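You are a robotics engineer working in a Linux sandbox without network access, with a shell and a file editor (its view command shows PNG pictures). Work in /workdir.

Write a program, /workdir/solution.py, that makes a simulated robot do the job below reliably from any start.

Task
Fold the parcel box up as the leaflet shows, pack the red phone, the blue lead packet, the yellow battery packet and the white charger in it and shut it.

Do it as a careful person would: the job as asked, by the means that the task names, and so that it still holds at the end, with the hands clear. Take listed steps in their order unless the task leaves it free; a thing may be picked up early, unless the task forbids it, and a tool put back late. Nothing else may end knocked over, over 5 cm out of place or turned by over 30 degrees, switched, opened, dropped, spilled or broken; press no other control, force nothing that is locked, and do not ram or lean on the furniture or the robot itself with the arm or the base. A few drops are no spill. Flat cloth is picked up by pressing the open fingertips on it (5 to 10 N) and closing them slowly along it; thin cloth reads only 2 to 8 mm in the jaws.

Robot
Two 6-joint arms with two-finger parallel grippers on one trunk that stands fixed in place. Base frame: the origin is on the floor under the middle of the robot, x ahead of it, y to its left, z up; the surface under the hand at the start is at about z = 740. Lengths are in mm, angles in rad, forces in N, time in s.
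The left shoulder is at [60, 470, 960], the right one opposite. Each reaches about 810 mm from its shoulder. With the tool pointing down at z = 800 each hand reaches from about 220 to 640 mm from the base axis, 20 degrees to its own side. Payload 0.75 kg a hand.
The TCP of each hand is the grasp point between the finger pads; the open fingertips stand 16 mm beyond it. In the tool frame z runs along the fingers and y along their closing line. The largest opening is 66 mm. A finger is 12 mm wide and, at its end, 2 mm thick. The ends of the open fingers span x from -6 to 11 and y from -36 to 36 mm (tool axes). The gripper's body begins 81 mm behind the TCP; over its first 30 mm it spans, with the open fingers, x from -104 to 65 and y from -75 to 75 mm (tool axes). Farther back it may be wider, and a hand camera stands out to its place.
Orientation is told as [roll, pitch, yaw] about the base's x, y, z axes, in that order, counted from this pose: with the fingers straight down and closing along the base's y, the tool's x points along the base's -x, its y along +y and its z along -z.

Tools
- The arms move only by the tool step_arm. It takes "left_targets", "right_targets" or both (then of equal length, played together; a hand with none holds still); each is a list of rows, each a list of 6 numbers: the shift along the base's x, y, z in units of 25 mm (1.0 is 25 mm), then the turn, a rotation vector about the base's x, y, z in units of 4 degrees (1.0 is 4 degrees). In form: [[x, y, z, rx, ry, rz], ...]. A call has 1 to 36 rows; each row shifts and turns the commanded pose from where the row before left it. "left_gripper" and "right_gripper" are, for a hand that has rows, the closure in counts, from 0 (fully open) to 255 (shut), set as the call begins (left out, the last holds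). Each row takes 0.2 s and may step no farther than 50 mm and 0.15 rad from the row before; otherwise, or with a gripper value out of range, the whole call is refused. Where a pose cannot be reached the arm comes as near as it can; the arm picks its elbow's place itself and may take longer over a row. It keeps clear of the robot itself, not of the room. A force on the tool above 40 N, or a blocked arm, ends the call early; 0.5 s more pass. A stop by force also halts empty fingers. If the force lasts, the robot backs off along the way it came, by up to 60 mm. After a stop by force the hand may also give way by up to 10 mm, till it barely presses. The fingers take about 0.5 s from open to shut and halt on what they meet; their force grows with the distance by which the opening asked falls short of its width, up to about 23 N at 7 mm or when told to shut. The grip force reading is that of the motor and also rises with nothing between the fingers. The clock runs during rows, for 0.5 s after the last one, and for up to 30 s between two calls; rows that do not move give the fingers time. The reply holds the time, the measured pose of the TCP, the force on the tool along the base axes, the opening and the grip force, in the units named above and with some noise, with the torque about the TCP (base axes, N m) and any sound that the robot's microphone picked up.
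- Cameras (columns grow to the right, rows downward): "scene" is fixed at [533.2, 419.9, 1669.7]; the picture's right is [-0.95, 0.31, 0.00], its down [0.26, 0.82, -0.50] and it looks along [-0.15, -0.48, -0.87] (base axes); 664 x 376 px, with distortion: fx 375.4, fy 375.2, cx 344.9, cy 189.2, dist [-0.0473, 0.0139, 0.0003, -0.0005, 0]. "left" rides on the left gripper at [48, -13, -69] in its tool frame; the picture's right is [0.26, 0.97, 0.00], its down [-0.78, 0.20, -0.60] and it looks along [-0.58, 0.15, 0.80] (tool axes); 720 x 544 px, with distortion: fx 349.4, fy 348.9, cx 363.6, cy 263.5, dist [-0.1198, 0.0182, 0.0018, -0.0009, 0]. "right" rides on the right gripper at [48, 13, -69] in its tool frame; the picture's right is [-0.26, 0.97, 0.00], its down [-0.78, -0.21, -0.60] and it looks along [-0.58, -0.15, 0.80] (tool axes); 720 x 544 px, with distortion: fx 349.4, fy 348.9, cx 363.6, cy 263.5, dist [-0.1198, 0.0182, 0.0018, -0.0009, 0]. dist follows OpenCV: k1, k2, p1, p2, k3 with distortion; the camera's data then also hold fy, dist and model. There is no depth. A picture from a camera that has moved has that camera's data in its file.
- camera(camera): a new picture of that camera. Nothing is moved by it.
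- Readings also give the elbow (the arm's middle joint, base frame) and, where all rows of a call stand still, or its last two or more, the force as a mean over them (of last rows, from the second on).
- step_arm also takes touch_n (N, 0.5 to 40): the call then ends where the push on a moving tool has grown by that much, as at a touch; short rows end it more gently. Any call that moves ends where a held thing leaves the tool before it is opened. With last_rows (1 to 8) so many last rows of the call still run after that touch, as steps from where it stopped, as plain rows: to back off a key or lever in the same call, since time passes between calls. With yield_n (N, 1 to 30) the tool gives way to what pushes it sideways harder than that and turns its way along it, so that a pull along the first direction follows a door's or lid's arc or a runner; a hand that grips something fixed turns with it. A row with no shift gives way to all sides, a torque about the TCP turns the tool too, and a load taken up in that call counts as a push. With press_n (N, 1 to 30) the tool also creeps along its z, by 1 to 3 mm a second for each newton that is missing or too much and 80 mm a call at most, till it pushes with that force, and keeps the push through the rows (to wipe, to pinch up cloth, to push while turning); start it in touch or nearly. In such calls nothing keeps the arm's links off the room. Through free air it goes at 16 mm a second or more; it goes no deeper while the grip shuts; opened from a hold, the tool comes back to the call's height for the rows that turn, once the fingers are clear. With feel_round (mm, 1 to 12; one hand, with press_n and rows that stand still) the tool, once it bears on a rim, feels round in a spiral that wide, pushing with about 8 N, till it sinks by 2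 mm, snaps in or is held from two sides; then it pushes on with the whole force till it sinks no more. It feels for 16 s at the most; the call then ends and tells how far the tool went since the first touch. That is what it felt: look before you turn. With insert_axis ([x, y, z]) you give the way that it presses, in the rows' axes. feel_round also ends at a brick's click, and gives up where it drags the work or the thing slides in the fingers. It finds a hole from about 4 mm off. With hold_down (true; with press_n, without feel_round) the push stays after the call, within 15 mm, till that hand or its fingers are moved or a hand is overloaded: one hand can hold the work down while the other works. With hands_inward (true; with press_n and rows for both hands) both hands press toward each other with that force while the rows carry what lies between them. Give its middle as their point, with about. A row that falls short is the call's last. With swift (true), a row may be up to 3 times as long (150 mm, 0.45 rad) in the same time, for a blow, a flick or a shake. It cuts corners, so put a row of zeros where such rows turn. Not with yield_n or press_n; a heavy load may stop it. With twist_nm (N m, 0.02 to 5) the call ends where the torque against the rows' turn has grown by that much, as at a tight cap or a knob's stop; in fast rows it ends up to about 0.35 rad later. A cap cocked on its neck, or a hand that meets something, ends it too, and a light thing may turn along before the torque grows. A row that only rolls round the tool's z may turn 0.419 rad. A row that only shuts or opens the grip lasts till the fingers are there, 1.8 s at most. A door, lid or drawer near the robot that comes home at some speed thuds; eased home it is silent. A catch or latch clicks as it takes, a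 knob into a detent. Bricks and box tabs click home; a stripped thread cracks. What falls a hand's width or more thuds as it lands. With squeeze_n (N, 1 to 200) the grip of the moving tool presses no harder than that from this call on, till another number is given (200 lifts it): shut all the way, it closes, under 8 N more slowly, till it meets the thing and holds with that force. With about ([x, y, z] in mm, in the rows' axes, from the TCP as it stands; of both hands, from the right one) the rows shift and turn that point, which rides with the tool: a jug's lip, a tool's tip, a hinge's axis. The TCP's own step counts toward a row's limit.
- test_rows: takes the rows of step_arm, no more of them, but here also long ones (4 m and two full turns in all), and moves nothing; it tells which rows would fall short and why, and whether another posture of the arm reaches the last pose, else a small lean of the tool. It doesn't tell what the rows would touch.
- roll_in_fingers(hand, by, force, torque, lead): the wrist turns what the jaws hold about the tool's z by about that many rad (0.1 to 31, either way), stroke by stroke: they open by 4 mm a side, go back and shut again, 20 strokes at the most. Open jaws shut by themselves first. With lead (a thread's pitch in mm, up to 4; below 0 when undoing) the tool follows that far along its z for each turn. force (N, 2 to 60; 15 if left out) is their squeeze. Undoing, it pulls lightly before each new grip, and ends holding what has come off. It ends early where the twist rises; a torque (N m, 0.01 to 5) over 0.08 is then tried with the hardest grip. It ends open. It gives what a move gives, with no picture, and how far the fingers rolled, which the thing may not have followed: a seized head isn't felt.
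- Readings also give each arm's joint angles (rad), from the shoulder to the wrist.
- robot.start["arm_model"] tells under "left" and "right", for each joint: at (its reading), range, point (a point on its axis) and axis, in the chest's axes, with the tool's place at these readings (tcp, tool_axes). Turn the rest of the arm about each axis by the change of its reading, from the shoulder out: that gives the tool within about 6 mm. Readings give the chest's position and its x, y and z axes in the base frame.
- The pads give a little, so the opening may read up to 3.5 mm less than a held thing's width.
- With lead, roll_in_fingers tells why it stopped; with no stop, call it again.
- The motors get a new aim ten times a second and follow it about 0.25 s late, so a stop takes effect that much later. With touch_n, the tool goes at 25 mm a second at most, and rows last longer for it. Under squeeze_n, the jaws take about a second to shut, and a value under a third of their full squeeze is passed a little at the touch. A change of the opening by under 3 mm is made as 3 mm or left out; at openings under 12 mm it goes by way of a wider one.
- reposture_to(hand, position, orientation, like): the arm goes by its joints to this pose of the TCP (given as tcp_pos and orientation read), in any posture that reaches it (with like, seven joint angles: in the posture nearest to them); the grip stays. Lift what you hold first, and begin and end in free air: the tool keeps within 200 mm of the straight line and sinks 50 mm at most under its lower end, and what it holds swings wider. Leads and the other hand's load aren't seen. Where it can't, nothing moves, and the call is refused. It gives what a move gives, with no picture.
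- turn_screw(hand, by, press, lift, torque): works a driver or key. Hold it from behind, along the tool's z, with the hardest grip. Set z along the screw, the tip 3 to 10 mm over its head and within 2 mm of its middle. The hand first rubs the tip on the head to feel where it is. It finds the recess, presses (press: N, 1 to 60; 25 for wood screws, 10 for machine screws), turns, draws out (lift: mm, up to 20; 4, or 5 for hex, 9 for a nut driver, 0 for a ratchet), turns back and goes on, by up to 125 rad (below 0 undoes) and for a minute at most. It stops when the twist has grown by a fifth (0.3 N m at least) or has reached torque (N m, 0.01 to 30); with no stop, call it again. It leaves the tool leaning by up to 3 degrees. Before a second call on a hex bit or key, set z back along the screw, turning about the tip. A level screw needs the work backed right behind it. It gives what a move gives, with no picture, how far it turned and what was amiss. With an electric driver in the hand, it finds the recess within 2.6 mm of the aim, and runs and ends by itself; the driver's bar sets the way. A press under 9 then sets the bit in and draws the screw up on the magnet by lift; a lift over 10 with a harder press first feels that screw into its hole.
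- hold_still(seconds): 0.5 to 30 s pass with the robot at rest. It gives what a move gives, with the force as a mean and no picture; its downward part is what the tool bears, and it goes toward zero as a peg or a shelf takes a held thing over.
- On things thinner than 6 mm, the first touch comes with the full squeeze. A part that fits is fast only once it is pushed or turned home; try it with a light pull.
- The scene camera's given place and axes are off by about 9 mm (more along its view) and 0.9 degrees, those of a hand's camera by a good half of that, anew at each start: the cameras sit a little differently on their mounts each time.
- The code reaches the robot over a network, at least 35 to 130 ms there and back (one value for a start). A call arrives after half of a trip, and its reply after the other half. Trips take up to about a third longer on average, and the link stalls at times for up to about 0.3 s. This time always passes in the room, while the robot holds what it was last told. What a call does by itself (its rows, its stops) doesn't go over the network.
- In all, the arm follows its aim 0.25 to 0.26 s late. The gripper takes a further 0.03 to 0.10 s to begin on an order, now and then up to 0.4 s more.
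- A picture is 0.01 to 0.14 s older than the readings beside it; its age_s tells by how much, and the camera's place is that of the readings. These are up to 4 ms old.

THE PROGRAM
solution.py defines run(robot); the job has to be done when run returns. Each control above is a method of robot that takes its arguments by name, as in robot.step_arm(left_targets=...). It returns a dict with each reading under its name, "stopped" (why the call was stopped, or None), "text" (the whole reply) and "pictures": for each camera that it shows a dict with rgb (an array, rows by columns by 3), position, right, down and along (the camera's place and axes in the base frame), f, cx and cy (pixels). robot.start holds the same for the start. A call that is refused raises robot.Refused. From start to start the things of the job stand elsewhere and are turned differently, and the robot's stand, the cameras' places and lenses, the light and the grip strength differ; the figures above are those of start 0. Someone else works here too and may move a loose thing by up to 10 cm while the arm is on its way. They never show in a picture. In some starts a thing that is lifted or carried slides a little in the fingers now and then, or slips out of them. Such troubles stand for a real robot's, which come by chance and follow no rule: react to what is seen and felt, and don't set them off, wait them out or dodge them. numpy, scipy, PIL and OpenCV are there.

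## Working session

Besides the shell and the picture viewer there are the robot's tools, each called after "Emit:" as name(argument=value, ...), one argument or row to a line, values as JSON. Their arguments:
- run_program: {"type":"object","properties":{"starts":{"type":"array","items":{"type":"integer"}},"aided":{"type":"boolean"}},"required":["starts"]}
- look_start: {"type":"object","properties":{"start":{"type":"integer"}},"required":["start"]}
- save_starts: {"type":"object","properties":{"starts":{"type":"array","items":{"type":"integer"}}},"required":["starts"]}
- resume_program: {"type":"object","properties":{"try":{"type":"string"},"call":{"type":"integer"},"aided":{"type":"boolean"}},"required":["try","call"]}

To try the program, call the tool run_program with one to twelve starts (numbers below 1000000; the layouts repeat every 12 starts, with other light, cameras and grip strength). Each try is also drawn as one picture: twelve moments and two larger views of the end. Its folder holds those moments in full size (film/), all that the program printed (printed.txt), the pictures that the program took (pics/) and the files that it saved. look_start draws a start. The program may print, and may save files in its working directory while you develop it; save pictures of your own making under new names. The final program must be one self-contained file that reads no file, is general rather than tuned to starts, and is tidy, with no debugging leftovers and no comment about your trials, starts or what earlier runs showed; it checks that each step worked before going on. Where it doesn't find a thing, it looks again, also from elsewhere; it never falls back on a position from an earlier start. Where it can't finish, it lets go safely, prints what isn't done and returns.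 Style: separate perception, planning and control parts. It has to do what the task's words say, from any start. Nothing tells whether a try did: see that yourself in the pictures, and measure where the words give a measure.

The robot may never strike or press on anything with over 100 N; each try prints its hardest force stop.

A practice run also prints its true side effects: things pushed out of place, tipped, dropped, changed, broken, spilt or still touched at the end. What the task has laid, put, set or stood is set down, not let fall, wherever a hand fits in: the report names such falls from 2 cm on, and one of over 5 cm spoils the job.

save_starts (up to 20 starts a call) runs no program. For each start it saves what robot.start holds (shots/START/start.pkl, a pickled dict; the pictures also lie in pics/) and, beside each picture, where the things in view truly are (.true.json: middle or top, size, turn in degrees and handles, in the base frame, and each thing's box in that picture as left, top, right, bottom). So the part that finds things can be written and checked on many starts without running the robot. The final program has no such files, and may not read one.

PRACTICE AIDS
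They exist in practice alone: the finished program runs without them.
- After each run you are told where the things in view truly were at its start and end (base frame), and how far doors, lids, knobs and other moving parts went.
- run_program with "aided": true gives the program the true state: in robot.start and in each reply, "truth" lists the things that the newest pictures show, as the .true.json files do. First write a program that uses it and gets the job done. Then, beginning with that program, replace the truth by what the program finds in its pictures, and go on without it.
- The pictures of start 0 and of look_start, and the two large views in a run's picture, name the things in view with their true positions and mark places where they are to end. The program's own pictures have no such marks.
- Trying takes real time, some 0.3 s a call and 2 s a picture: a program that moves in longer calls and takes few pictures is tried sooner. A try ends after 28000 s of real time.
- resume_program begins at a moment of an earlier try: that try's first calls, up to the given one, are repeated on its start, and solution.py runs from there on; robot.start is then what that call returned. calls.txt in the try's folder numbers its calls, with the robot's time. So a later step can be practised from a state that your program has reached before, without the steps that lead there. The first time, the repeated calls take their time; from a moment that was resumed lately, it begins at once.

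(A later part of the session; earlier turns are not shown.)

Emit:
run_program(
  starts=[84,85,86,87,88,89,90,91,92,93,94,95],
  aided=true,
)

```text
start 84: the program ran to its end; ended at 1406 s after 580 calls; force stops 0; side effects: none; picture: runs/082_start84/film.png
truly, at the start (base frame, mm): parcel box middle [303.0, -151.0, 741.0], turned 115.0 degrees; red phone middle [639.0, 120.0, 748.0], turned 115.0 degrees; parcel box inside top [302.0, -152.0, 743.0], turned 115.0 degrees; blue lead packet middle [553.0, 205.0, 750.0], turned 30.0 degrees; yellow battery packet middle [612.0, -126.0, 748.0], turned -28.0 degrees; white charger middle [531.0, 45.0, 752.0], turned -153.0 degrees; parcel box right front ear middle [346.0, 11.0, 741.0], turned to -0.0 degrees (shut 90.0, open 0.0); parcel box front wall middle [402.0, -105.0, 741.0], turned to -0.0 degrees (shut 90.0, open 0.0); parcel box right side middle [249.0, -35.0, 741.0], turned to 0.0 degrees (shut 90.0, open 0.0); parcel box wall top middle [430.0, -92.0, 741.0], turned to -0.0 degrees (shut 90.0, open 0.0); parcel box back wall middle [204.0, -198.0, 741.0], turned to -0.0 degrees (shut 90.0, open 0.0); parcel box left side middle [358.0, -268.0, 741.0], turned to 0.0 degrees (shut 90.0, open 0.0); parcel box inner wall middle [458.0, -79.0, 741.0], turned to -0.0 degrees (shut 90.0, open 0.0); parcel box left front ear middle [455.0, -223.0, 741.0], turned to -0.0 degrees (shut 90.0, open 0.0); parcel box right back ear middle [151.0, -80.0, 741.0], turned to 0.0 degrees (shut 90.0, open 0.0); parcel box left back ear middle [261.0, -314.0, 741.0], turned to 0.0 degrees (shut 90.0, open 0.0)
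truly, at the end (base frame, mm): parcel box inside top [412.0, 26.0, 743.0], turned 172.0 degrees; box leaflet middle [605.0, -436.0, 873.0], turned -131.0 degrees
truly, parts that move: parcel box right front ear turns from 90 (shut) to 0 (open) degrees: -0 at the start, -62.9 to 156.3 on the way, 89.6 at the end; parcel box front wall turns from 90 (shut) to 0 (open) degrees: -0 at the start, -0.2 to 90.6 on the way, 89.5 at the end; parcel box right side turns from 90 (shut) to 0 (open) degrees: 0 at the start, 0 to 156.4 on the way, 90.7 at the end; parcel box wall top turns from 90 (shut) to 0 (open) degrees: -0 at the start, -0 to 87.7 on the way, 86.8 at the end; parcel box back wall turns from 90 (shut) to 0 (open) degrees: -0 at the start, -1.4 to 90.5 on the way, 87.9 at the end; parcel box left side turns from 90 (shut) to 0 (open) degrees: 0 at the start, -0.1 to 158.2 on the way, 89.7 at the end; parcel box inner wall turns from 90 (shut) to 0 (open) degrees: -0 at the start, -6.1 to 154.6 on the way, 92.5 at the end; parcel box left front ear turns from 90 (shut) to 0 (open) degrees: -0 at the start, -69 to 155.4 on the way, 89.6 at the end
DONE

start 85: the program ran to its end; ended at 1120 s after 454 calls; force stops 1, the hardest at 40 N; side effects: none; picture: runs/082_start85/film.png
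truly, at the start (base frame, mm): parcel box middle [444.0, -54.0, 741.0], turned -171.0 degrees; red phone middle [352.0, 239.0, 748.0], turned -94.0 degrees; parcel box inside top [444.0, -55.0, 743.0], turned -171.0 degrees; blue lead packet middle [389.0, 373.0, 750.0], turned 129.0 degrees; yellow battery packet middle [508.0, 243.0, 748.0], turned 152.0 degrees; white charger middle [536.0, 360.0, 752.0], turned 126.0 degrees; parcel box right side middle [316.0, -75.0, 741.0], turned to 0.0 degrees (shut 90.0, open 0.0); parcel box right front ear middle [299.0, 32.0, 741.0], turned to -0.0 degrees (shut 90.0, open 0.0); parcel box right back ear middle [334.0, -181.0, 741.0], turned to 0.0 degrees (shut 90.0, open 0.0); parcel box front wall middle [426.0, 54.0, 741.0], turned to -0.0 degrees (shut 90.0, open 0.0); parcel box wall top middle [421.0, 85.0, 741.0], turned to -0.0 degrees (shut 90.0, open 0.0); parcel box back wall middle [462.0, -161.0, 741.0], turned to -0.0 degrees (shut 90.0, open 0.0); parcel box inner wall middle [416.0, 115.0, 741.0], turned to -0.0 degrees (shut 90.0, open 0.0); parcel box left side middle [571.0, -33.0, 741.0], turned to 0.0 degrees (shut 90.0, open 0.0); parcel box right lid wing middle [362.0, -287.0, 741.0], turned to 0.0 degrees (shut 90.0, open 0.0); parcel box left front ear middle [554.0, 74.0, 741.0], turned to -0.0 degrees (shut 90.0, open 0.0)
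truly, at the end (base frame, mm): parcel box middle [414.0, 63.0, 741.0], turned 174.0 degrees; parcel box inside top [414.0, 62.0, 743.0], turned 174.0 degrees; parcel box wall top middle [423.0, 141.0, 797.0], turned to 80.2 degrees (shut 90.0, open 0.0); parcel box right front ear middle [351.0, 149.0, 769.0], turned to 89.6 degrees (shut 90.0, open 0.0)
truly, parts that move: parcel box right side turns from 90 (shut) to 0 (open) degrees: 0 at the start, 0 to 151 on the way, 88.7 at the end; parcel box right front ear turns from 90 (shut) to 0 (open) degrees: -0 at the start, -44.7 to 156.2 on the way, 89.6 at the end; parcel box right back ear turns from 90 (shut) to 0 (open) degrees: 0 at the start, -44.6 to 156.8 on the way, 89.5 at the end; parcel box front wall turns from 90 (shut) to 0 (open) degrees: -0 at the start, -0.2 to 90.6 on the way, 89.6 at the end; parcel box wall top turns from 90 (shut) to 0 (open) degrees: -0 at the start, -0.2 to 81.1 on the way, 80.2 at the end; parcel box back wall turns from 90 (shut) to 0 (open) degrees: -0 at the start, -1 to 90.5 on the way, 87.9 at the end; parcel box inner wall turns from 90 (shut) to 0 (open) degrees: -0 at the start, -3.4 to 154.6 on the way, 99 at the end; parcel box left side turns from 90 (shut) to 0 (open) degrees: 0 at the start, 0 to 156.9 on the way, 89.7 at the end
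Trying again: stopped in row 12 (left hand): the force on the tool passed its limit at 40 N.
DONE

start 86: the program ran to its end; ended at 1223 s after 495 calls; force stops 0; side effects: none; picture: runs/082_start86/film.png
truly, at the start (base frame, mm): parcel box middle [350.0, -34.0, 741.0], turned 162.0 degrees; red phone middle [313.0, 240.0, 748.0], turned -107.0 degrees; parcel box inside top [350.0, -36.0, 743.0], turned 162.0 degrees; blue lead packet middle [403.0, 370.0, 750.0], turned -160.0 degrees; yellow battery packet middle [568.0, 298.0, 748.0], turned 94.0 degrees; white charger middle [436.0, 222.0, 752.0], turned -42.0 degrees; parcel box back wall middle [317.0, -138.0, 741.0], turned to -0.0 degrees (shut 90.0, open 0.0); parcel box left side middle [473.0, -73.0, 741.0], turned to 0.0 degrees (shut 90.0, open 0.0); parcel box front wall middle [383.0, 70.0, 741.0], turned to -0.0 degrees (shut 90.0, open 0.0); parcel box right side middle [227.0, 5.0, 741.0], turned to -0.0 degrees (shut 90.0, open 0.0); parcel box left back ear middle [441.0, -176.0, 741.0], turned to 0.0 degrees (shut 90.0, open 0.0); parcel box wall top middle [392.0, 99.0, 741.0], turned to -0.0 degrees (shut 90.0, open 0.0); parcel box right back ear middle [195.0, -98.0, 741.0], turned to 0.0 degrees (shut 90.0, open 0.0); parcel box left front ear middle [505.0, 29.0, 741.0], turned to -0.0 degrees (shut 90.0, open 0.0); parcel box right front ear middle [259.0, 107.0, 741.0], turned to -0.0 degrees (shut 90.0, open 0.0); parcel box inner wall middle [401.0, 128.0, 741.0], turned to -0.0 degrees (shut 90.0, open 0.0)
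truly, at the end (base frame, mm): parcel box middle [412.0, 68.0, 741.0], turned 172.0 degrees; parcel box inside top [412.0, 66.0, 743.0], turned 172.0 degrees; parcel box wall top middle [423.0, 146.0, 797.0], turned to 82.0 degrees (shut 90.0, open 0.0)
truly, parts that move: parcel box back wall turns from 90 (shut) to 0 (open) degrees: -0 at the start, -1 to 90.5 on the way, 87.8 at the end; parcel box left side turns from 90 (shut) to 0 (open) degrees: 0 at the start, 0 to 158.6 on the way, 89.7 at the end; parcel box front wall turns from 90 (shut) to 0 (open) degrees: -0 at the start, -0.2 to 90.6 on the way, 89.5 at the end; parcel box right side turns from 90 (shut) to 0 (open) degrees: -0 at the start, -0 to 152.1 on the way, 89.8 at the end; parcel box left back ear turns from 90 (shut) to 0 (open) degrees: 0 at the start, -69.6 to 155.6 on the way, 89.5 at the end; parcel box wall top turns from 90 (shut) to 0 (open) degrees: -0 at the start, -0.2 to 82.9 on the way, 82 at the end; parcel box right back ear turns from 90 (shut) to 0 (open) degrees: 0 at the start, -48.7 to 157.3 on the way, 89.5 at the end; parcel box left front ear turns from 90 (shut) to 0 (open) degrees: -0 at the start, -69.7 to 156.8 on the way, 89.6 at the end
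DONE

start 87: the program ran to its end; ended at 1150 s after 462 calls; force stops 0; side effects: none; picture: runs/082_start87/film.png
truly, at the start (base frame, mm): parcel box middle [401.0, -126.0, 741.0], turned -155.0 degrees; red phone middle [287.0, 128.0, 748.0], turned -112.0 degrees; parcel box inside top [402.0, -128.0, 743.0], turned -155.0 degrees; blue lead packet middle [357.0, 233.0, 750.0], turned -67.0 degrees; yellow battery packet middle [460.0, 168.0, 748.0], turned -28.0 degrees; white charger middle [515.0, 287.0, 752.0], turned -12.0 degrees; parcel box right front ear middle [239.0, -84.0, 741.0], turned to -0.0 degrees (shut 90.0, open 0.0); parcel box wall top middle [341.0, 1.0, 741.0], turned to -0.0 degrees (shut 90.0, open 0.0); parcel box front wall middle [354.0, -27.0, 741.0], turned to -0.0 degrees (shut 90.0, open 0.0); parcel box inner wall middle [328.0, 28.0, 741.0], turned to -0.0 degrees (shut 90.0, open 0.0); parcel box right side middle [284.0, -181.0, 741.0], turned to 0.0 degrees (shut 90.0, open 0.0); parcel box left front ear middle [472.0, 26.0, 741.0], turned to -0.0 degrees (shut 90.0, open 0.0); parcel box left side middle [518.0, -71.0, 741.0], turned to 0.0 degrees (shut 90.0, open 0.0); parcel box right back ear middle [330.0, -278.0, 741.0], turned to 0.0 degrees (shut 90.0, open 0.0); parcel box back wall middle [448.0, -225.0, 741.0], turned to -0.0 degrees (shut 90.0, open 0.0); parcel box left back ear middle [564.0, -168.0, 741.0], turned to 0.0 degrees (shut 90.0, open 0.0)
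truly, at the end (base frame, mm): parcel box inside top [384.0, 60.0, 743.0], turned -172.0 degrees; parcel box wall top middle [373.0, 140.0, 797.0], turned to 85.8 degrees (shut 90.0, open 0.0)
truly, parts that move: parcel box right front ear turns from 90 (shut) to 0 (open) degrees: -0 at the start, -42.5 to 156.3 on the way, 89.6 at the end; parcel box wall top turns from 90 (shut) to 0 (open) degrees: -0 at the start, -0 to 86.7 on the way, 85.8 at the end; parcel box front wall turns from 90 (shut) to 0 (open) degrees: -0 at the start, -0.2 to 90.5 on the way, 89.5 at the end; parcel box inner wall turns from 90 (shut) to 0 (open) degrees: -0 at the start, -2.8 to 154.6 on the way, 93.4 at the end; parcel box right side turns from 90 (shut) to 0 (open) degrees: 0 at the start, 0 to 150.4 on the way, 89 at the end; parcel box left front ear turns from 90 (shut) to 0 (open) degrees: -0 at the start, -69.7 to 153.8 on the way, 89.6 at the end; parcel box left side turns from 90 (shut) to 0 (open) degrees: 0 at the start, 0 to 158.6 on the way, 89.7 at the end; parcel box right back ear turns from 90 (shut) to 0 (open) degrees: 0 at the start, -42.4 to 155.6 on the way, 89.5 at the end
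DONE

start 88: the program ran to its end; ended at 1153 s after 486 calls; force stops 1, the hardest at 40 N; side effects: none; picture: runs/082_start88/film.png
truly, at the start (base frame, mm): parcel box middle [411.0, -31.0, 741.0], turned 153.0 degrees; red phone middle [316.0, 262.0, 748.0], turned -175.0 degrees; parcel box inside top [410.0, -33.0, 743.0], turned 153.0 degrees; blue lead packet middle [455.0, 350.0, 750.0], turned -151.0 degrees; yellow battery packet middle [593.0, 163.0, 748.0], turned -94.0 degrees; white charger middle [544.0, 335.0, 752.0], turned 88.0 degrees; parcel box right side middle [296.0, 27.0, 741.0], turned to 0.0 degrees (shut 90.0, open 0.0); parcel box back wall middle [362.0, -128.0, 741.0], turned to -0.0 degrees (shut 90.0, open 0.0); parcel box right back ear middle [247.0, -69.0, 741.0], turned to 0.0 degrees (shut 90.0, open 0.0); parcel box front wall middle [460.0, 66.0, 741.0], turned to -0.0 degrees (shut 90.0, open 0.0); parcel box right front ear middle [345.0, 123.0, 741.0], turned to -0.0 degrees (shut 90.0, open 0.0); parcel box wall top middle [474.0, 94.0, 741.0], turned to -0.0 degrees (shut 90.0, open 0.0); parcel box left side middle [526.0, -89.0, 741.0], turned to 0.0 degrees (shut 90.0, open 0.0); parcel box lid middle [315.0, -221.0, 741.0], turned to -0.0 degrees (shut 90.0, open 0.0); parcel box right lid wing middle [208.0, -171.0, 741.0], turned to 0.0 degrees (shut 90.0, open 0.0); parcel box left back ear middle [477.0, -185.0, 741.0], turned to 0.0 degrees (shut 90.0, open 0.0)
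truly, at the end (base frame, mm): parcel box inside top [402.0, 60.0, 743.0], turned 176.0 degrees; parcel box wall top middle [408.0, 140.0, 797.0], turned to 86.5 degrees (shut 90.0, open 0.0)
truly, parts that move: parcel box right side turns from 90 (shut) to 0 (open) degrees: 0 at the start, 0 to 152.3 on the way, 89.6 at the end; parcel box back wall turns from 90 (shut) to 0 (open) degrees: -0 at the start, -1 to 90.5 on the way, 87.9 at the end; parcel box right back ear turns from 90 (shut) to 0 (open) degrees: 0 at the start, -49.6 to 157.5 on the way, 90 at the end; parcel box front wall turns from 90 (shut) to 0 (open) degrees: -0 at the start, -0.2 to 90.6 on the way, 89.5 at the end; parcel box right front ear turns from 90 (shut) to 0 (open) degrees: -0 at the start, -49.7 to 156.4 on the way, 89.6 at the end; parcel box wall top turns from 90 (shut) to 0 (open) degrees: -0 at the start, -0.3 to 88.5 on the way, 86.5 at the end; parcel box left side turns from 90 (shut) to 0 (open) degrees: 0 at the start, 0 to 158.5 on the way, 89.7 at the end; parcel box lid turns from 90 (shut) to 0 (open) degrees: -0 at the start, -0.1 to 94.2 on the way, 94.2 at the end
Trying again: stopped in row 8 (left hand): the force on the tool passed its limit at 40 N.
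DONE

start 89: the program ran to its end; ended at 1151 s after 478 calls; force stops 0; side effects: none; picture: runs/082_start89/film.png
truly, at the start (base frame, mm): parcel box middle [348.0, -112.0, 741.0], turned -169.0 degrees; red phone middle [316.0, 163.0, 748.0], turned -101.0 degrees; parcel box inside top [348.0, -114.0, 743.0], turned -169.0 degrees; blue lead packet middle [278.0, 288.0, 750.0], turned 45.0 degrees; yellow battery packet middle [455.0, 115.0, 748.0], turned 37.0 degrees; white charger middle [397.0, 389.0, 752.0], turned -83.0 degrees; parcel box right side middle [221.0, -137.0, 741.0], turned to 0.0 degrees (shut 90.0, open 0.0); parcel box front wall middle [327.0, -5.0, 741.0], turned to -0.0 degrees (shut 90.0, open 0.0); parcel box right front ear middle [201.0, -31.0, 741.0], turned to -0.0 degrees (shut 90.0, open 0.0); parcel box wall top middle [321.0, 25.0, 741.0], turned to -0.0 degrees (shut 90.0, open 0.0); parcel box inner wall middle [316.0, 55.0, 741.0], turned to -0.0 degrees (shut 90.0, open 0.0); parcel box right back ear middle [241.0, -242.0, 741.0], turned to 0.0 degrees (shut 90.0, open 0.0); parcel box back wall middle [368.0, -220.0, 741.0], turned to -0.0 degrees (shut 90.0, open 0.0); parcel box left side middle [475.0, -88.0, 741.0], turned to 0.0 degrees (shut 90.0, open 0.0); parcel box left front ear middle [454.0, 18.0, 741.0], turned to -0.0 degrees (shut 90.0, open 0.0); parcel box left back ear middle [495.0, -194.0, 741.0], turned to 0.0 degrees (shut 90.0, open 0.0)
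truly, at the end (base frame, mm): parcel box inside top [393.0, 67.0, 743.0], turned -177.0 degrees; parcel box wall top middle [389.0, 147.0, 797.0], turned to 88.7 degrees (shut 90.0, open 0.0)
truly, parts that move: parcel box right side turns from 90 (shut) to 0 (open) degrees: 0 at the start, 0 to 148.1 on the way, 89.1 at the end; parcel box front wall turns from 90 (shut) to 0 (open) degrees: -0 at the start, -0.2 to 90.6 on the way, 89.5 at the end; parcel box right front ear turns from 90 (shut) to 0 (open) degrees: -0 at the start, -33.1 to 156.4 on the way, 89.6 at the end; parcel box wall top turns from 90 (shut) to 0 (open) degrees: -0 at the start, -0.2 to 90.2 on the way, 88.7 at the end; parcel box inner wall turns from 90 (shut) to 0 (open) degrees: -0 at the start, -5.1 to 154.6 on the way, 90.6 at the end; parcel box right back ear turns from 90 (shut) to 0 (open) degrees: 0 at the start, -33 to 156.9 on the way, 89.8 at the end; parcel box back wall turns from 90 (shut) to 0 (open) degrees: -0 at the start, -1.3 to 90.5 on the way, 87.9 at the end; parcel box left side turns from 90 (shut) to 0 (open) degrees: 0 at the start, 0 to 157.5 on the way, 89.7 at the end
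DONE

start 90: the program ran to its end; ended at 1241 s after 517 calls; force stops 1, the hardest at 40 N; side effects: none; picture: runs/082_start90/film.png
truly, at the start (base frame, mm): parcel box middle [346.0, -171.0, 741.0], turned -177.0 degrees; red phone middle [323.0, 135.0, 748.0], turned -68.0 degrees; parcel box inside top [346.0, -172.0, 743.0], turned -177.0 degrees; blue lead packet middle [306.0, 265.0, 750.0], turned 157.0 degrees; yellow battery packet middle [513.0, 137.0, 748.0], turned -102.0 degrees; white charger middle [434.0, 358.0, 752.0], turned -176.0 degrees; parcel box front wall middle [341.0, -61.0, 741.0], turned to -0.0 degrees (shut 90.0, open 0.0); parcel box wall top middle [339.0, -31.0, 741.0], turned to -0.0 degrees (shut 90.0, open 0.0); parcel box inner wall middle [338.0, 0.0, 741.0], turned to -0.0 degrees (shut 90.0, open 0.0); parcel box right front ear middle [212.0, -69.0, 741.0], turned to -0.0 degrees (shut 90.0, open 0.0); parcel box right side middle [217.0, -177.0, 741.0], turned to 0.0 degrees (shut 90.0, open 0.0); parcel box left front ear middle [470.0, -57.0, 741.0], turned to -0.0 degrees (shut 90.0, open 0.0); parcel box left side middle [475.0, -164.0, 741.0], turned to 0.0 degrees (shut 90.0, open 0.0); parcel box back wall middle [351.0, -280.0, 741.0], turned to -0.0 degrees (shut 90.0, open 0.0); parcel box right back ear middle [222.0, -284.0, 741.0], turned to 0.0 degrees (shut 90.0, open 0.0); parcel box left back ear middle [480.0, -272.0, 741.0], turned to 0.0 degrees (shut 90.0, open 0.0)
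truly, at the end (base frame, mm): parcel box middle [393.0, 78.0, 741.0], turned 174.0 degrees; parcel box inside top [393.0, 76.0, 743.0], turned 174.0 degrees; parcel box wall top middle [402.0, 156.0, 797.0], turned to 82.6 degrees (shut 90.0, open 0.0)
truly, parts that move: parcel box front wall turns from 90 (shut) to 0 (open) degrees: -0 at the start, -0.2 to 90.6 on the way, 89.5 at the end; parcel box wall top turns from 90 (shut) to 0 (open) degrees: -0 at the start, -0 to 84.3 on the way, 82.6 at the end; parcel box inner wall turns from 90 (shut) to 0 (open) degrees: -0 at the start, -5 to 154.6 on the way, 96.6 at the end; parcel box right front ear turns from 90 (shut) to 0 (open) degrees: -0 at the start, -50.5 to 155.9 on the way, 89.6 at the end; parcel box right side turns from 90 (shut) to 0 (open) degrees: 0 at the start, 0 to 152.6 on the way, 89.6 at the end; parcel box left front ear turns from 90 (shut) to 0 (open) degrees: -0 at the start, -62.8 to 156.9 on the way, 89.6 at the end; parcel box left side turns from 90 (shut) to 0 (open) degrees: 0 at the start, 0 to 156.3 on the way, 89.7 at the end; parcel box back wall turns from 90 (shut) to 0 (open) degrees: -0 at the start, -1 to 90.5 on the way, 88 at the end
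Trying again: stopped in row 10 (left hand): the force on the tool passed its limit at 40 N.
Trying again: the fingers missed the white charger.
Trying again: the white charger is no longer where it was.
DONE

start 91: the program ran to its end; ended at 1184 s after 492 calls; force stops 2, the hardest at 40 N; side effects: none; picture: runs/082_start91/film.png
truly, at the start (base frame, mm): parcel box middle [374.0, -13.0, 741.0], turned -173.0 degrees; red phone middle [289.0, 369.0, 748.0], turned -99.0 degrees; parcel box inside top [375.0, -14.0, 743.0], turned -173.0 degrees; blue lead packet middle [414.0, 263.0, 750.0], turned 144.0 degrees; yellow battery packet middle [570.0, 366.0, 748.0], turned 21.0 degrees; white charger middle [302.0, 276.0, 752.0], turned 53.0 degrees; parcel box right side middle [246.0, -28.0, 741.0], turned to 0.0 degrees (shut 90.0, open 0.0); parcel box right front ear middle [233.0, 79.0, 741.0], turned to -0.0 degrees (shut 90.0, open 0.0); parcel box front wall middle [361.0, 96.0, 741.0], turned to -0.0 degrees (shut 90.0, open 0.0); parcel box wall top middle [358.0, 127.0, 741.0], turned to -0.0 degrees (shut 90.0, open 0.0); parcel box right back ear middle [259.0, -135.0, 741.0], turned to 0.0 degrees (shut 90.0, open 0.0); parcel box inner wall middle [354.0, 157.0, 741.0], turned to -0.0 degrees (shut 90.0, open 0.0); parcel box back wall middle [387.0, -121.0, 741.0], turned to -0.0 degrees (shut 90.0, open 0.0); parcel box left side middle [503.0, 3.0, 741.0], turned to 0.0 degrees (shut 90.0, open 0.0); parcel box left front ear middle [490.0, 110.0, 741.0], turned to -0.0 degrees (shut 90.0, open 0.0); parcel box right lid wing middle [283.0, -242.0, 741.0], turned to 0.0 degrees (shut 90.0, open 0.0)
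truly, at the end (base frame, mm): parcel box middle [395.0, 55.0, 741.0], turned 178.0 degrees; parcel box inside top [395.0, 53.0, 743.0], turned 178.0 degrees; parcel box wall top middle [398.0, 133.0, 797.0], turned to 84.6 degrees (shut 90.0, open 0.0)
truly, parts that move: parcel box right side turns from 90 (shut) to 0 (open) degrees: 0 at the start, 0 to 150.8 on the way, 89.1 at the end; parcel box right front ear turns from 90 (shut) to 0 (open) degrees: -0 at the start, -44.6 to 157.6 on the way, 89.6 at the end; parcel box front wall turns from 90 (shut) to 0 (open) degrees: -0 at the start, -0.2 to 90.6 on the way, 89.5 at the end; parcel box wall top turns from 90 (shut) to 0 (open) degrees: -0 at the start, -0 to 85.6 on the way, 84.6 at the end; parcel box right back ear turns from 90 (shut) to 0 (open) degrees: 0 at the start, -44.5 to 157.8 on the way, 89.5 at the end; parcel box inner wall turns from 90 (shut) to 0 (open) degrees: -0 at the start, -4.7 to 154.6 on the way, 94.6 at the end; parcel box back wall turns from 90 (shut) to 0 (open) degrees: -0 at the start, -1.2 to 90.5 on the way, 87.8 at the end; parcel box left side turns from 90 (shut) to 0 (open) degrees: 0 at the start, 0 to 158.5 on the way, 89.7 at the end
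Trying again: stopped in row 12 (left hand): the force on the tool passed its limit at 40 N.
Trying again: stopped in row 1 (left hand): the force on the tool passed its limit at 40 N.
DONE

start 92: the program ran to its end; ended at 1211 s after 500 calls; force stops 0; side effects: none; picture: runs/082_start92/film.png
truly, at the start (base frame, mm): parcel box middle [379.0, -165.0, 741.0], turned 166.0 degrees; red phone middle [420.0, 102.0, 748.0], turned -102.0 degrees; parcel box inside top [379.0, -167.0, 743.0], turned 166.0 degrees; blue lead packet middle [426.0, 278.0, 750.0], turned 21.0 degrees; yellow battery packet middle [565.0, 122.0, 748.0], turned -43.0 degrees; white charger middle [275.0, 238.0, 752.0], turned -142.0 degrees; parcel box front wall middle [405.0, -59.0, 741.0], turned to -0.0 degrees (shut 90.0, open 0.0); parcel box right front ear middle [279.0, -30.0, 741.0], turned to -0.0 degrees (shut 90.0, open 0.0); parcel box wall top middle [412.0, -29.0, 741.0], turned to -0.0 degrees (shut 90.0, open 0.0); parcel box inner wall middle [419.0, 1.0, 741.0], turned to -0.0 degrees (shut 90.0, open 0.0); parcel box right side middle [254.0, -135.0, 741.0], turned to 0.0 degrees (shut 90.0, open 0.0); parcel box left front ear middle [530.0, -91.0, 741.0], turned to -0.0 degrees (shut 90.0, open 0.0); parcel box back wall middle [354.0, -271.0, 741.0], turned to -0.0 degrees (shut 90.0, open 0.0); parcel box left side middle [505.0, -195.0, 741.0], turned to 0.0 degrees (shut 90.0, open 0.0); parcel box right back ear middle [229.0, -239.0, 741.0], turned to 0.0 degrees (shut 90.0, open 0.0); parcel box left back ear middle [480.0, -300.0, 741.0], turned to 0.0 degrees (shut 90.0, open 0.0)
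truly, at the end (base frame, mm): parcel box middle [392.0, 63.0, 741.0], turned 177.0 degrees; parcel box inside top [392.0, 62.0, 743.0], turned 177.0 degrees; parcel box wall top middle [396.0, 142.0, 797.0], turned to 83.0 degrees (shut 90.0, open 0.0)
truly, parts that move: parcel box front wall turns from 90 (shut) to 0 (open) degrees: -0 at the start, -0.2 to 90.6 on the way, 89.5 at the end; parcel box right front ear turns from 90 (shut) to 0 (open) degrees: -0 at the start, -47.6 to 155.9 on the way, 89.6 at the end; parcel box wall top turns from 90 (shut) to 0 (open) degrees: -0 at the start, -0.1 to 83.9 on the way, 83 at the end; parcel box inner wall turns from 90 (shut) to 0 (open) degrees: -0 at the start, -5.5 to 154.6 on the way, 96.2 at the end; parcel box right side turns from 90 (shut) to 0 (open) degrees: 0 at the start, 0 to 151.6 on the way, 89.8 at the end; parcel box left front ear turns from 90 (shut) to 0 (open) degrees: -0 at the start, -62.8 to 156.9 on the way, 89.6 at the end; parcel box back wall turns from 90 (shut) to 0 (open) degrees: -0 at the start, -0.7 to 90.5 on the way, 87.9 at the end; parcel box left side turns from 90 (shut) to 0 (open) degrees: 0 at the start, 0 to 156.2 on the way, 89.7 at the end
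Trying again: the fingers missed the red phone.
Trying again: the red phone has been moved.
DONE

start 93: the program ran to its end; ended at 1145 s after 476 calls; force stops 1, the hardest at 40 N; side effects: none; picture: runs/082_start93/film.png
truly, at the start (base frame, mm): parcel box middle [432.0, -58.0, 741.0], turned 178.0 degrees; red phone middle [352.0, 243.0, 748.0], turned -120.0 degrees; parcel box inside top [432.0, -59.0, 743.0], turned 178.0 degrees; blue lead packet middle [475.0, 364.0, 750.0], turned 57.0 degrees; yellow battery packet middle [589.0, 261.0, 748.0], turned 152.0 degrees; white charger middle [463.0, 276.0, 752.0], turned 46.0 degrees; parcel box right side middle [303.0, -53.0, 741.0], turned to 0.0 degrees (shut 90.0, open 0.0); parcel box right front ear middle [307.0, 55.0, 741.0], turned to -0.0 degrees (shut 90.0, open 0.0); parcel box right back ear middle [298.0, -160.0, 741.0], turned to 0.0 degrees (shut 90.0, open 0.0); parcel box front wall middle [436.0, 51.0, 741.0], turned to -0.0 degrees (shut 90.0, open 0.0); parcel box back wall middle [427.0, -167.0, 741.0], turned to -0.0 degrees (shut 90.0, open 0.0); parcel box wall top middle [437.0, 82.0, 741.0], turned to -0.0 degrees (shut 90.0, open 0.0); parcel box inner wall middle [438.0, 113.0, 741.0], turned to -0.0 degrees (shut 90.0, open 0.0); parcel box left side middle [561.0, -63.0, 741.0], turned to 0.0 degrees (shut 90.0, open 0.0); parcel box right lid wing middle [305.0, -270.0, 741.0], turned to 0.0 degrees (shut 90.0, open 0.0); parcel box left front ear middle [565.0, 45.0, 741.0], turned to -0.0 degrees (shut 90.0, open 0.0)
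truly, at the end (base frame, mm): parcel box middle [407.0, 65.0, 741.0], turned 173.0 degrees; parcel box inside top [406.0, 63.0, 743.0], turned 173.0 degrees; parcel box wall top middle [416.0, 143.0, 797.0], turned to 86.4 degrees (shut 90.0, open 0.0)
truly, parts that move: parcel box right side turns from 90 (shut) to 0 (open) degrees: 0 at the start, 0 to 152.6 on the way, 90.8 at the end; parcel box right front ear turns from 90 (shut) to 0 (open) degrees: -0 at the start, -51 to 156.6 on the way, 89.6 at the end; parcel box right back ear turns from 90 (shut) to 0 (open) degrees: 0 at the start, -50.9 to 158.3 on the way, 89.6 at the end; parcel box front wall turns from 90 (shut) to 0 (open) degrees: -0 at the start, -0.2 to 90.6 on the way, 89.5 at the end; parcel box back wall turns from 90 (shut) to 0 (open) degrees: -0 at the start, -1 to 90.5 on the way, 87.9 at the end; parcel box wall top turns from 90 (shut) to 0 (open) degrees: -0 at the start, -0 to 87.3 on the way, 86.4 at the end; parcel box inner wall turns from 90 (shut) to 0 (open) degrees: -0 at the start, -5.7 to 154.6 on the way, 92.9 at the end; parcel box left side turns from 90 (shut) to 0 (open) degrees: 0 at the start, 0 to 154.9 on the way, 89.7 at the end
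Trying again: stopped in row 11 (left hand): the force on the tool passed its limit at 40 N.
Trying again: the fingers missed the red phone.
Trying again: the red phone is no longer where it was.
DONE

start 94: the program ran to its end; ended at 1133 s after 471 calls; force stops 0; side effects: none; picture: runs/082_start94/film.png
truly, at the start (base frame, mm): parcel box middle [449.0, -155.0, 741.0], turned -150.0 degrees; red phone middle [376.0, 125.0, 748.0], turned -96.0 degrees; parcel box inside top [450.0, -157.0, 743.0], turned -150.0 degrees; blue lead packet middle [428.0, 242.0, 750.0], turned -59.0 degrees; yellow battery packet middle [541.0, 215.0, 748.0], turned 153.0 degrees; white charger middle [325.0, 251.0, 752.0], turned -58.0 degrees; parcel box right front ear middle [283.0, -126.0, 741.0], turned to -0.0 degrees (shut 90.0, open 0.0); parcel box inner wall middle [364.0, -8.0, 741.0], turned to -0.0 degrees (shut 90.0, open 0.0); parcel box wall top middle [379.0, -34.0, 741.0], turned to -0.0 degrees (shut 90.0, open 0.0); parcel box front wall middle [394.0, -61.0, 741.0], turned to -0.0 degrees (shut 90.0, open 0.0); parcel box left front ear middle [507.0, 2.0, 741.0], turned to -0.0 degrees (shut 90.0, open 0.0); parcel box right side middle [337.0, -220.0, 741.0], turned to 0.0 degrees (shut 90.0, open 0.0); parcel box right back ear middle [391.0, -313.0, 741.0], turned to 0.0 degrees (shut 90.0, open 0.0); parcel box left side middle [561.0, -91.0, 741.0], turned to 0.0 degrees (shut 90.0, open 0.0); parcel box back wall middle [503.0, -250.0, 741.0], turned to -0.0 degrees (shut 90.0, open 0.0)
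truly, at the end (base frame, mm): parcel box inside top [379.0, 53.0, 743.0], turned -170.0 degrees; parcel box wall top middle [365.0, 132.0, 797.0], turned to 86.8 degrees (shut 90.0, open 0.0)
truly, parts that move: parcel box right front ear turns from 90 (shut) to 0 (open) degrees: -0 at the start, -45.6 to 155.4 on the way, 89.6 at the end; parcel box inner wall turns from 90 (shut) to 0 (open) degrees: -0 at the start, -5 to 154.6 on the way, 92.4 at the end; parcel box wall top turns from 90 (shut) to 0 (open) degrees: -0 at the start, -0.1 to 88.4 on the way, 86.8 at the end; parcel box front wall turns from 90 (shut) to 0 (open) degrees: -0 at the start, -0.2 to 90.5 on the way, 89.5 at the end; parcel box left front ear turns from 90 (shut) to 0 (open) degrees: -0 at the start, -68.4 to 154.2 on the way, 89.6 at the end; parcel box right side turns from 90 (shut) to 0 (open) degrees: 0 at the start, 0 to 151.1 on the way, 89 at the end; parcel box right back ear turns from 90 (shut) to 0 (open) degrees: 0 at the start, -45.6 to 156.2 on the way, 89.5 at the end; parcel box left side turns from 90 (shut) to 0 (open) degrees: 0 at the start, 0 to 158.3 on the way, 89.7 at the end
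DONE

start 95: the program ran to its end; ended at 1178 s after 467 calls; force stops 1, the hardest at 40 N; side effects: none; picture: runs/082_start95/film.png
truly, at the start (base frame, mm): parcel box middle [430.0, -116.0, 741.0], turned 178.0 degrees; red phone middle [404.0, 221.0, 748.0], turned 88.0 degrees; parcel box inside top [430.0, -118.0, 743.0], turned 178.0 degrees; blue lead packet middle [608.0, 268.0, 750.0], turned 153.0 degrees; yellow battery packet middle [577.0, 161.0, 748.0], turned 170.0 degrees; white charger middle [546.0, 387.0, 752.0], turned -101.0 degrees; parcel box right side middle [301.0, -111.0, 741.0], turned to 0.0 degrees (shut 90.0, open 0.0); parcel box right front ear middle [305.0, -4.0, 741.0], turned to -0.0 degrees (shut 90.0, open 0.0); parcel box right back ear middle [298.0, -219.0, 741.0], turned to 0.0 degrees (shut 90.0, open 0.0); parcel box front wall middle [434.0, -7.0, 741.0], turned to -0.0 degrees (shut 90.0, open 0.0); parcel box wall top middle [436.0, 24.0, 741.0], turned to -0.0 degrees (shut 90.0, open 0.0); parcel box back wall middle [427.0, -225.0, 741.0], turned to -0.0 degrees (shut 90.0, open 0.0); parcel box inner wall middle [437.0, 54.0, 741.0], turned to -0.0 degrees (shut 90.0, open 0.0); parcel box right lid wing middle [305.0, -328.0, 741.0], turned to 0.0 degrees (shut 90.0, open 0.0); parcel box left side middle [560.0, -121.0, 741.0], turned to 0.0 degrees (shut 90.0, open 0.0); parcel box lid middle [423.0, -329.0, 741.0], turned to 0.0 degrees (shut 90.0, open 0.0)
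truly, at the end (base frame, mm): parcel box middle [420.0, 63.0, 741.0], turned 172.0 degrees; parcel box inside top [419.0, 61.0, 743.0], turned 172.0 degrees; parcel box wall top middle [431.0, 141.0, 797.0], turned to 83.5 degrees (shut 90.0, open 0.0)
truly, parts that move: parcel box right side turns from 90 (shut) to 0 (open) degrees: 0 at the start, 0 to 150.7 on the way, 89.7 at the end; parcel box right front ear turns from 90 (shut) to 0 (open) degrees: -0 at the start, -43.7 to 155.9 on the way, 89.6 at the end; parcel box right back ear turns from 90 (shut) to 0 (open) degrees: 0 at the start, -43.7 to 156.1 on the way, 89.6 at the end; parcel box front wall turns from 90 (shut) to 0 (open) degrees: -0 at the start, -0.2 to 90.5 on the way, 89.5 at the end; parcel box wall top turns from 90 (shut) to 0 (open) degrees: -0 at the start, -0 to 85.8 on the way, 83.5 at the end; parcel box back wall turns from 90 (shut) to 0 (open) degrees: -0 at the start, -1 to 90.5 on the way, 87.9 at the end; parcel box inner wall turns from 90 (shut) to 0 (open) degrees: -0 at the start, -1.7 to 154.6 on the way, 95.7 at the end; parcel box right lid wing turns from 90 (shut) to 0 (open) degrees: 0 at the start, 0 to 162 on the way, 94.4 at the end
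Trying again: stopped in row 10 (left hand): the force on the tool passed its limit at 40 N.
DONE
```

```bash
cd /workdir; for s in 85 86 90 92 89 84; do echo "-- $s"; awk '/^== 9 /,/^== 10 /' runs/082_start$s/log.txt | tail -9 | head -9 | cut -c1-190; done; for s in 85 88 90 91 93 95; do echo "-- $s";  awk '/^== /{t=$0} /force on the tool/{print t; print p2; print p1; print $0} {p2=p1;p1=$0}' runs/082_start$s/log.txt | cut -c1-170; done
```

```text
-- 85
#211 !  ['heard: click, click']
#211   l [-13. -78.  22.] e[ 2. -1. -1.] F[ 9. -9. 12.] ff[ 0.  0. -8.] w9 g13
#212   r [ 89. -78.  57.] e[ 1.  2. -1.] F[ 2.  8. 25.] ff[  0.   0. -24.] w0 g23
#213   l [-14. -78.  20.] e[ 1.  0. -3.] F[-10.  11.  -4.] ff[0. 0. 0.] w30 g0
#214   r [ 90. -71.  49.] e[  2.   3. -11.] F[ 0. -0. 20.] ff[  0.   0. -22.] w0 g23
#215   r [ 86. -37.  90.] e[-2. -1. -1.] F[ -3. -10.  -3.] ff[0. 0. 0.] w0 g23
#217   l [-15. -80. 112.] e[ 0. -2. -4.] F[ 1. -3. -5.] ff[0. 0. 0.] w30 g0
#218 look l ok d[-7.  3.  1.] fw=90 wt=81(86) iw=98(93) rs=90 rbe=88 rfe=90 ls=91 lbe=88 lfe=90
== 10 raise the back wall #218 t783
-- 86
#258 !  ['heard: click, click']
#258   l [-15. -78.  23.] e[-0. -1. -1.] F[ 5. -6. 12.] ff[ 0.  0. -8.] w9 g14
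#259   r [ 89. -80.  58.] e[ 1. -0. -0.] F[ 0.  1. 27.] ff[  0.   0. -24.] w0 g26
#260   l [-14. -79.  19.] e[ 1. -1. -4.] F[-7.  9. -3.] ff[0. 0. 0.] w30 g0
#261   r [ 91. -71.  49.] e[  3.   3. -10.] F[ 1. -2. 23.] ff[  0.   0. -22.] w0 g26
#262   r [ 87. -36.  92.] e[-1. -1.  1.] F[ -4. -11.  -2.] ff[0. 0. 0.] w0 g25
#264   l [-14. -80. 114.] e[ 1. -1. -3.] F[ 1. -1. -4.] ff[0. 0. 0.] w30 g0
#265 look l ok d[ 3. -3. -0.] fw=90 wt=83(86) iw=96(93) rs=91 rbe=90 rfe=90 ls=91 lbe=89 lfe=90
== 10 raise the back wall #265 t849
-- 90
#251 !  ['heard: click, click']
#251   l [-11. -76.  16.] e[ 4.  1. -8.] F[ 4. -2.  9.] ff[ 0.  0. -8.] w9 g12
#252   r [ 85. -79.  57.] e[-3.  1. -1.] F[-2. -1. 29.] ff[  0.   0. -27.] w0 g18
#253   l [-12. -77.  21.] e[ 3.  2. -3.] F[-9. 10. -3.] ff[0. 0. 0.] w30 g0
#254   r [ 90. -73.  57.] e[ 2.  1. -2.] F[ 2. -4. 24.] ff[  0.   0. -22.] w0 g18
#255   r [ 88. -36.  92.] e[-0. -0.  0.] F[ -3. -13.  -3.] ff[0. 0. 0.] w0 g18
#257   l [-13. -77. 114.] e[ 2.  1. -3.] F[ 0.  1. -5.] ff[0. 0. 0.] w30 g0
#258 look l ok d[ 5. -1. -1.] fw=90 wt=84 iw=96 rs=90 rbe=91 rfe=90 ls=91 lbe=88 lfe=90
== 10 raise the back wall #258 t888
-- 92
#265 !  ['heard: click, click']
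#265   l [-17. -79.  25.] e[-2. -2.  2.] F[ 9. -9. 15.] ff[ 0.  0. -8.] w9 g12
#266   r [ 87. -80.  58.] e[-1.  0. -0.] F[ 1.  7. 27.] ff[  0.   0. -24.] w0 g18
#267   l [-15. -80.  22.] e[-0. -2. -1.] F[-10.  10.  -3.] ff[0. 0. 0.] w30 g0
#268   r [ 90. -70.  50.] e[ 2.  4. -9.] F[ 1.  3. 22.] ff[  0.   0. -22.] w0 g18
#269   r [ 87. -36.  92.] e[-1. -1.  1.] F[ -3. -13.  -2.] ff[0. 0. 0.] w0 g18
#271   l [-15. -80. 114.] e[-0. -2. -2.] F[ 1.  0. -5.] ff[0. 0. 0.] w30 g0
#272 look l ok d[ 5. -3.  1.] fw=90 wt=84 iw=95 rs=91 rbe=90 rfe=90 ls=91(93) lbe=89 lfe=90
== 10 raise the back wall #272 t894
-- 89
#246 !  ['heard: click, click']
#246   l [-16. -78.  25.] e[-1. -1.  2.] F[ 6. -7. 13.] ff[ 0.  0. -8.] w9 g12
#247   r [ 88. -79.  58.] e[ 0.  1. -1.] F[ 0.  4. 27.] ff[  0.   0. -24.] w0 g18
#248   l [-14. -80.  21.] e[ 1. -1. -2.] F[-9. 12. -3.] ff[0. 0. 0.] w30 g0
#249   r [ 90. -73.  55.] e[ 2.  1. -4.] F[-1. -6. 26.] ff[  0.   0. -22.] w0 g19
#250   r [ 87. -36.  91.] e[-1. -0. -0.] F[ -4. -12.  -2.] ff[0. 0. 0.] w0 g19
#252   l [-15. -81. 114.] e[-0. -2. -3.] F[ 1. -0. -4.] ff[0. 0. 0.] w30 g0
#253 look l ok d[ 4. -1. -1.] fw=90 wt=90(86) iw=90(93) rs=89 rbe=90 rfe=90 ls=91(94) lbe=88 lfe=90
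== 10 raise the back wall #253 t816
-- 84
#331 !  ['heard: click, click']
#331   l [-12. -78.  16.] e[ 3. -1. -7.] F[10. -5.  9.] ff[ 0.  0. -8.] w9 g12
#332   r [ 86. -79.  59.] e[-2.  1.  1.] F[-2. -1. 30.] ff[  0.   0. -29.] w0 g21
#333   l [-13. -80.  20.] e[ 2. -2. -3.] F[-13.  11.  -4.] ff[0. 0. 0.] w30 g0
#334   r [ 90. -74.  59.] e[ 2. -0. -0.] F[ -1. -13.  27.] ff[  0.   0. -22.] w0 g21
#335   r [ 87. -36.  92.] e[-1. -1.  1.] F[ -2. -14.  -2.] ff[0. 0. 0.] w0 g22
#337   l [-15. -80. 113.] e[ 0. -2. -3.] F[ 1. -0. -4.] ff[0. 0. 0.] w30 g0
#338 look l ok d[-2.  3. -1.] fw=90 wt=88 iw=92 rs=91 rbe=90 rfe=90 ls=91 lbe=89 lfe=90
== 10 raise the back wall #338 t1047
-- 85
== 10 raise the back wall #218 t783
#226   r [ -1. 313.   2.] e[ 2. -0.  1.] F[ 3.  1. 22.] ff[  0.   0. -20.] w66 g0
#227   r [ -2. 309.   2.] e[ 2. -1.  1.] F[11.  8. 25.] ff[ -0.  -4. -22.] w56 g16
#228 ! stopped in row 12 (left hand): the force on the tool passed its limit at 40 N (the reading []
== 10 raise the back wall #218 t783
#228 ! stopped in row 12 (left hand): the force on the tool passed its limit at 40 N (the reading []
#228   r [ -1. 309.  16.] e[ 2.  6. -1.] F[-0. -2.  5.] ff[ -0.  -3. -18.] w44 g13
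#228 TROUBLE stopped in row 12 (left hand): the force on the tool passed its limit at 40 N
-- 88
== 7 crease the inner wall #169 t602
#178   l [   6. -171.    2.] e[ 3. -3.  1.] F[ 3. -3. 30.] ff[  0.   0. -20.] w66 g0
#179   l [   6. -167.    2.] e[ 3. -1.  1.] F[ 15. -18.  30.] ff[ -0.   4. -22.] w58 g16
#180 ! stopped in row 8 (left hand): the force on the tool passed its limit at 40 N (the readings []
== 7 crease the inner wall #169 t602
#180 ! stopped in row 8 (left hand): the force on the tool passed its limit at 40 N (the readings []
#180   l [   5. -167.   15.] e[ 2. -7. -1.] F[-4.  3.  6.] ff[ -0.   3. -18.] w51 g6
#180 TROUBLE stopped in row 8 (left hand): the force on the tool passed its limit at 40 N
-- 90
== 10 raise the back wall #258 t888
#266   r [ -2. 314.   2.] e[1. 1. 0.] F[-5. -0. 21.] ff[  0.   0. -20.] w66 g0
#267   r [ -1. 310.   1.] e[ 2. -0. -0.] F[ 6.  7. 21.] ff[ -0.  -4. -22.] w56 g17
#268 ! stopped in row 10 (left hand): the force on the tool passed its limit at 40 N (the reading []
== 10 raise the back wall #258 t888
#268 ! stopped in row 10 (left hand): the force on the tool passed its limit at 40 N (the reading []
#268   r [ -2. 311.  15.] e[ 1.  8. -2.] F[-4. -2.  6.] ff[ -0.  -3. -18.] w44 g12
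#268 TROUBLE stopped in row 10 (left hand): the force on the tool passed its limit at 40 N
-- 91
== 10 raise the back wall #226 t761
#234   r [ -3. 313.   3.] e[ 0. -0.  1.] F[-2. -1. 28.] ff[  0.   0. -20.] w66 g0
#235   r [ -3. 309.   3.] e[ 0. -1.  1.] F[12.  9. 28.] ff[ -0.  -4. -22.] w57 g17
#236 ! stopped in row 12 (left hand): the force on the tool passed its limit at 40 N (the reading []
== 10 raise the back wall #226 t761
#236 ! stopped in row 12 (left hand): the force on the tool passed its limit at 40 N (the reading []
#236   r [ -2. 310.  16.] e[ 1.  7. -1.] F[2. 2. 4.] ff[ -0.  -3. -18.] w44 g16
#236 TROUBLE stopped in row 12 (left hand): the force on the tool passed its limit at 40 N
== 10 raise the back wall #226 t761
#253   r [ -2. 308.  15.] e[ 1.  5. -2.] F[10. 14. 21.] ff[ -0.  -3. -18.] w42 g11
#254   r [ -2. 312.   9.] e[1. 4. 0.] F[-4. -1.  2.] ff[ 0.  0. -4.] w42 g4
#255 ! stopped in row 1 (left hand): the force on the tool passed its limit at 40 N (the readings []
== 10 raise the back wall #226 t761
#255 ! stopped in row 1 (left hand): the force on the tool passed its limit at 40 N (the readings []
#255   r [ -4. 313.  11.] e[ -1.  -0. -35.] F[1. 1. 1.] ff[0. 0. 0.] w66 g0
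#255 TROUBLE stopped in row 1 (left hand): the force on the tool passed its limit at 40 N
-- 93
== 2 fold up the left side #44 t170
#62   r [-127.   55.    1.] e[ 2.  0. -0.] F[21. 12. 26.] ff[  0.   0. -20.] w65 g0
#63   r [-128.   55.    2.] e[-1.  0.  0.] F[-5.  3. 16.] ff[  4.  -0. -22.] w54 g17
#64 ! stopped in row 11 (left hand): the force on the tool passed its limit at 40 N (the reading []
== 2 fold up the left side #44 t170
#64 ! stopped in row 11 (left hand): the force on the tool passed its limit at 40 N (the reading []
#64   r [-124.   57.   21.] e[-5.  2.  3.] F[1. 2. 1.] ff[  3.  -0. -18.] w42 g5
#64 TROUBLE stopped in row 11 (left hand): the force on the tool passed its limit at 40 N
-- 95
== 10 raise the back wall #233 t767
#241   r [ -3. 313.   2.] e[-0. -0.  0.] F[-6. -1. 20.] ff[  0.   0. -20.] w66 g0
#242   r [ -3. 309.   2.] e[ 0. -1.  0.] F[ 5.  8. 23.] ff[ -0.  -4. -22.] w56 g18
#243 ! stopped in row 10 (left hand): the force on the tool passed its limit at 40 N (the reading []
== 10 raise the back wall #233 t767
#243 ! stopped in row 10 (left hand): the force on the tool passed its limit at 40 N (the reading []
#243   r [ -2. 310.  16.] e[ 1.  7. -1.] F[-2. -3.  6.] ff[ -0.  -3. -18.] w43 g11
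#243 TROUBLE stopped in row 10 (left hand): the force on the tool passed its limit at 40 N
```

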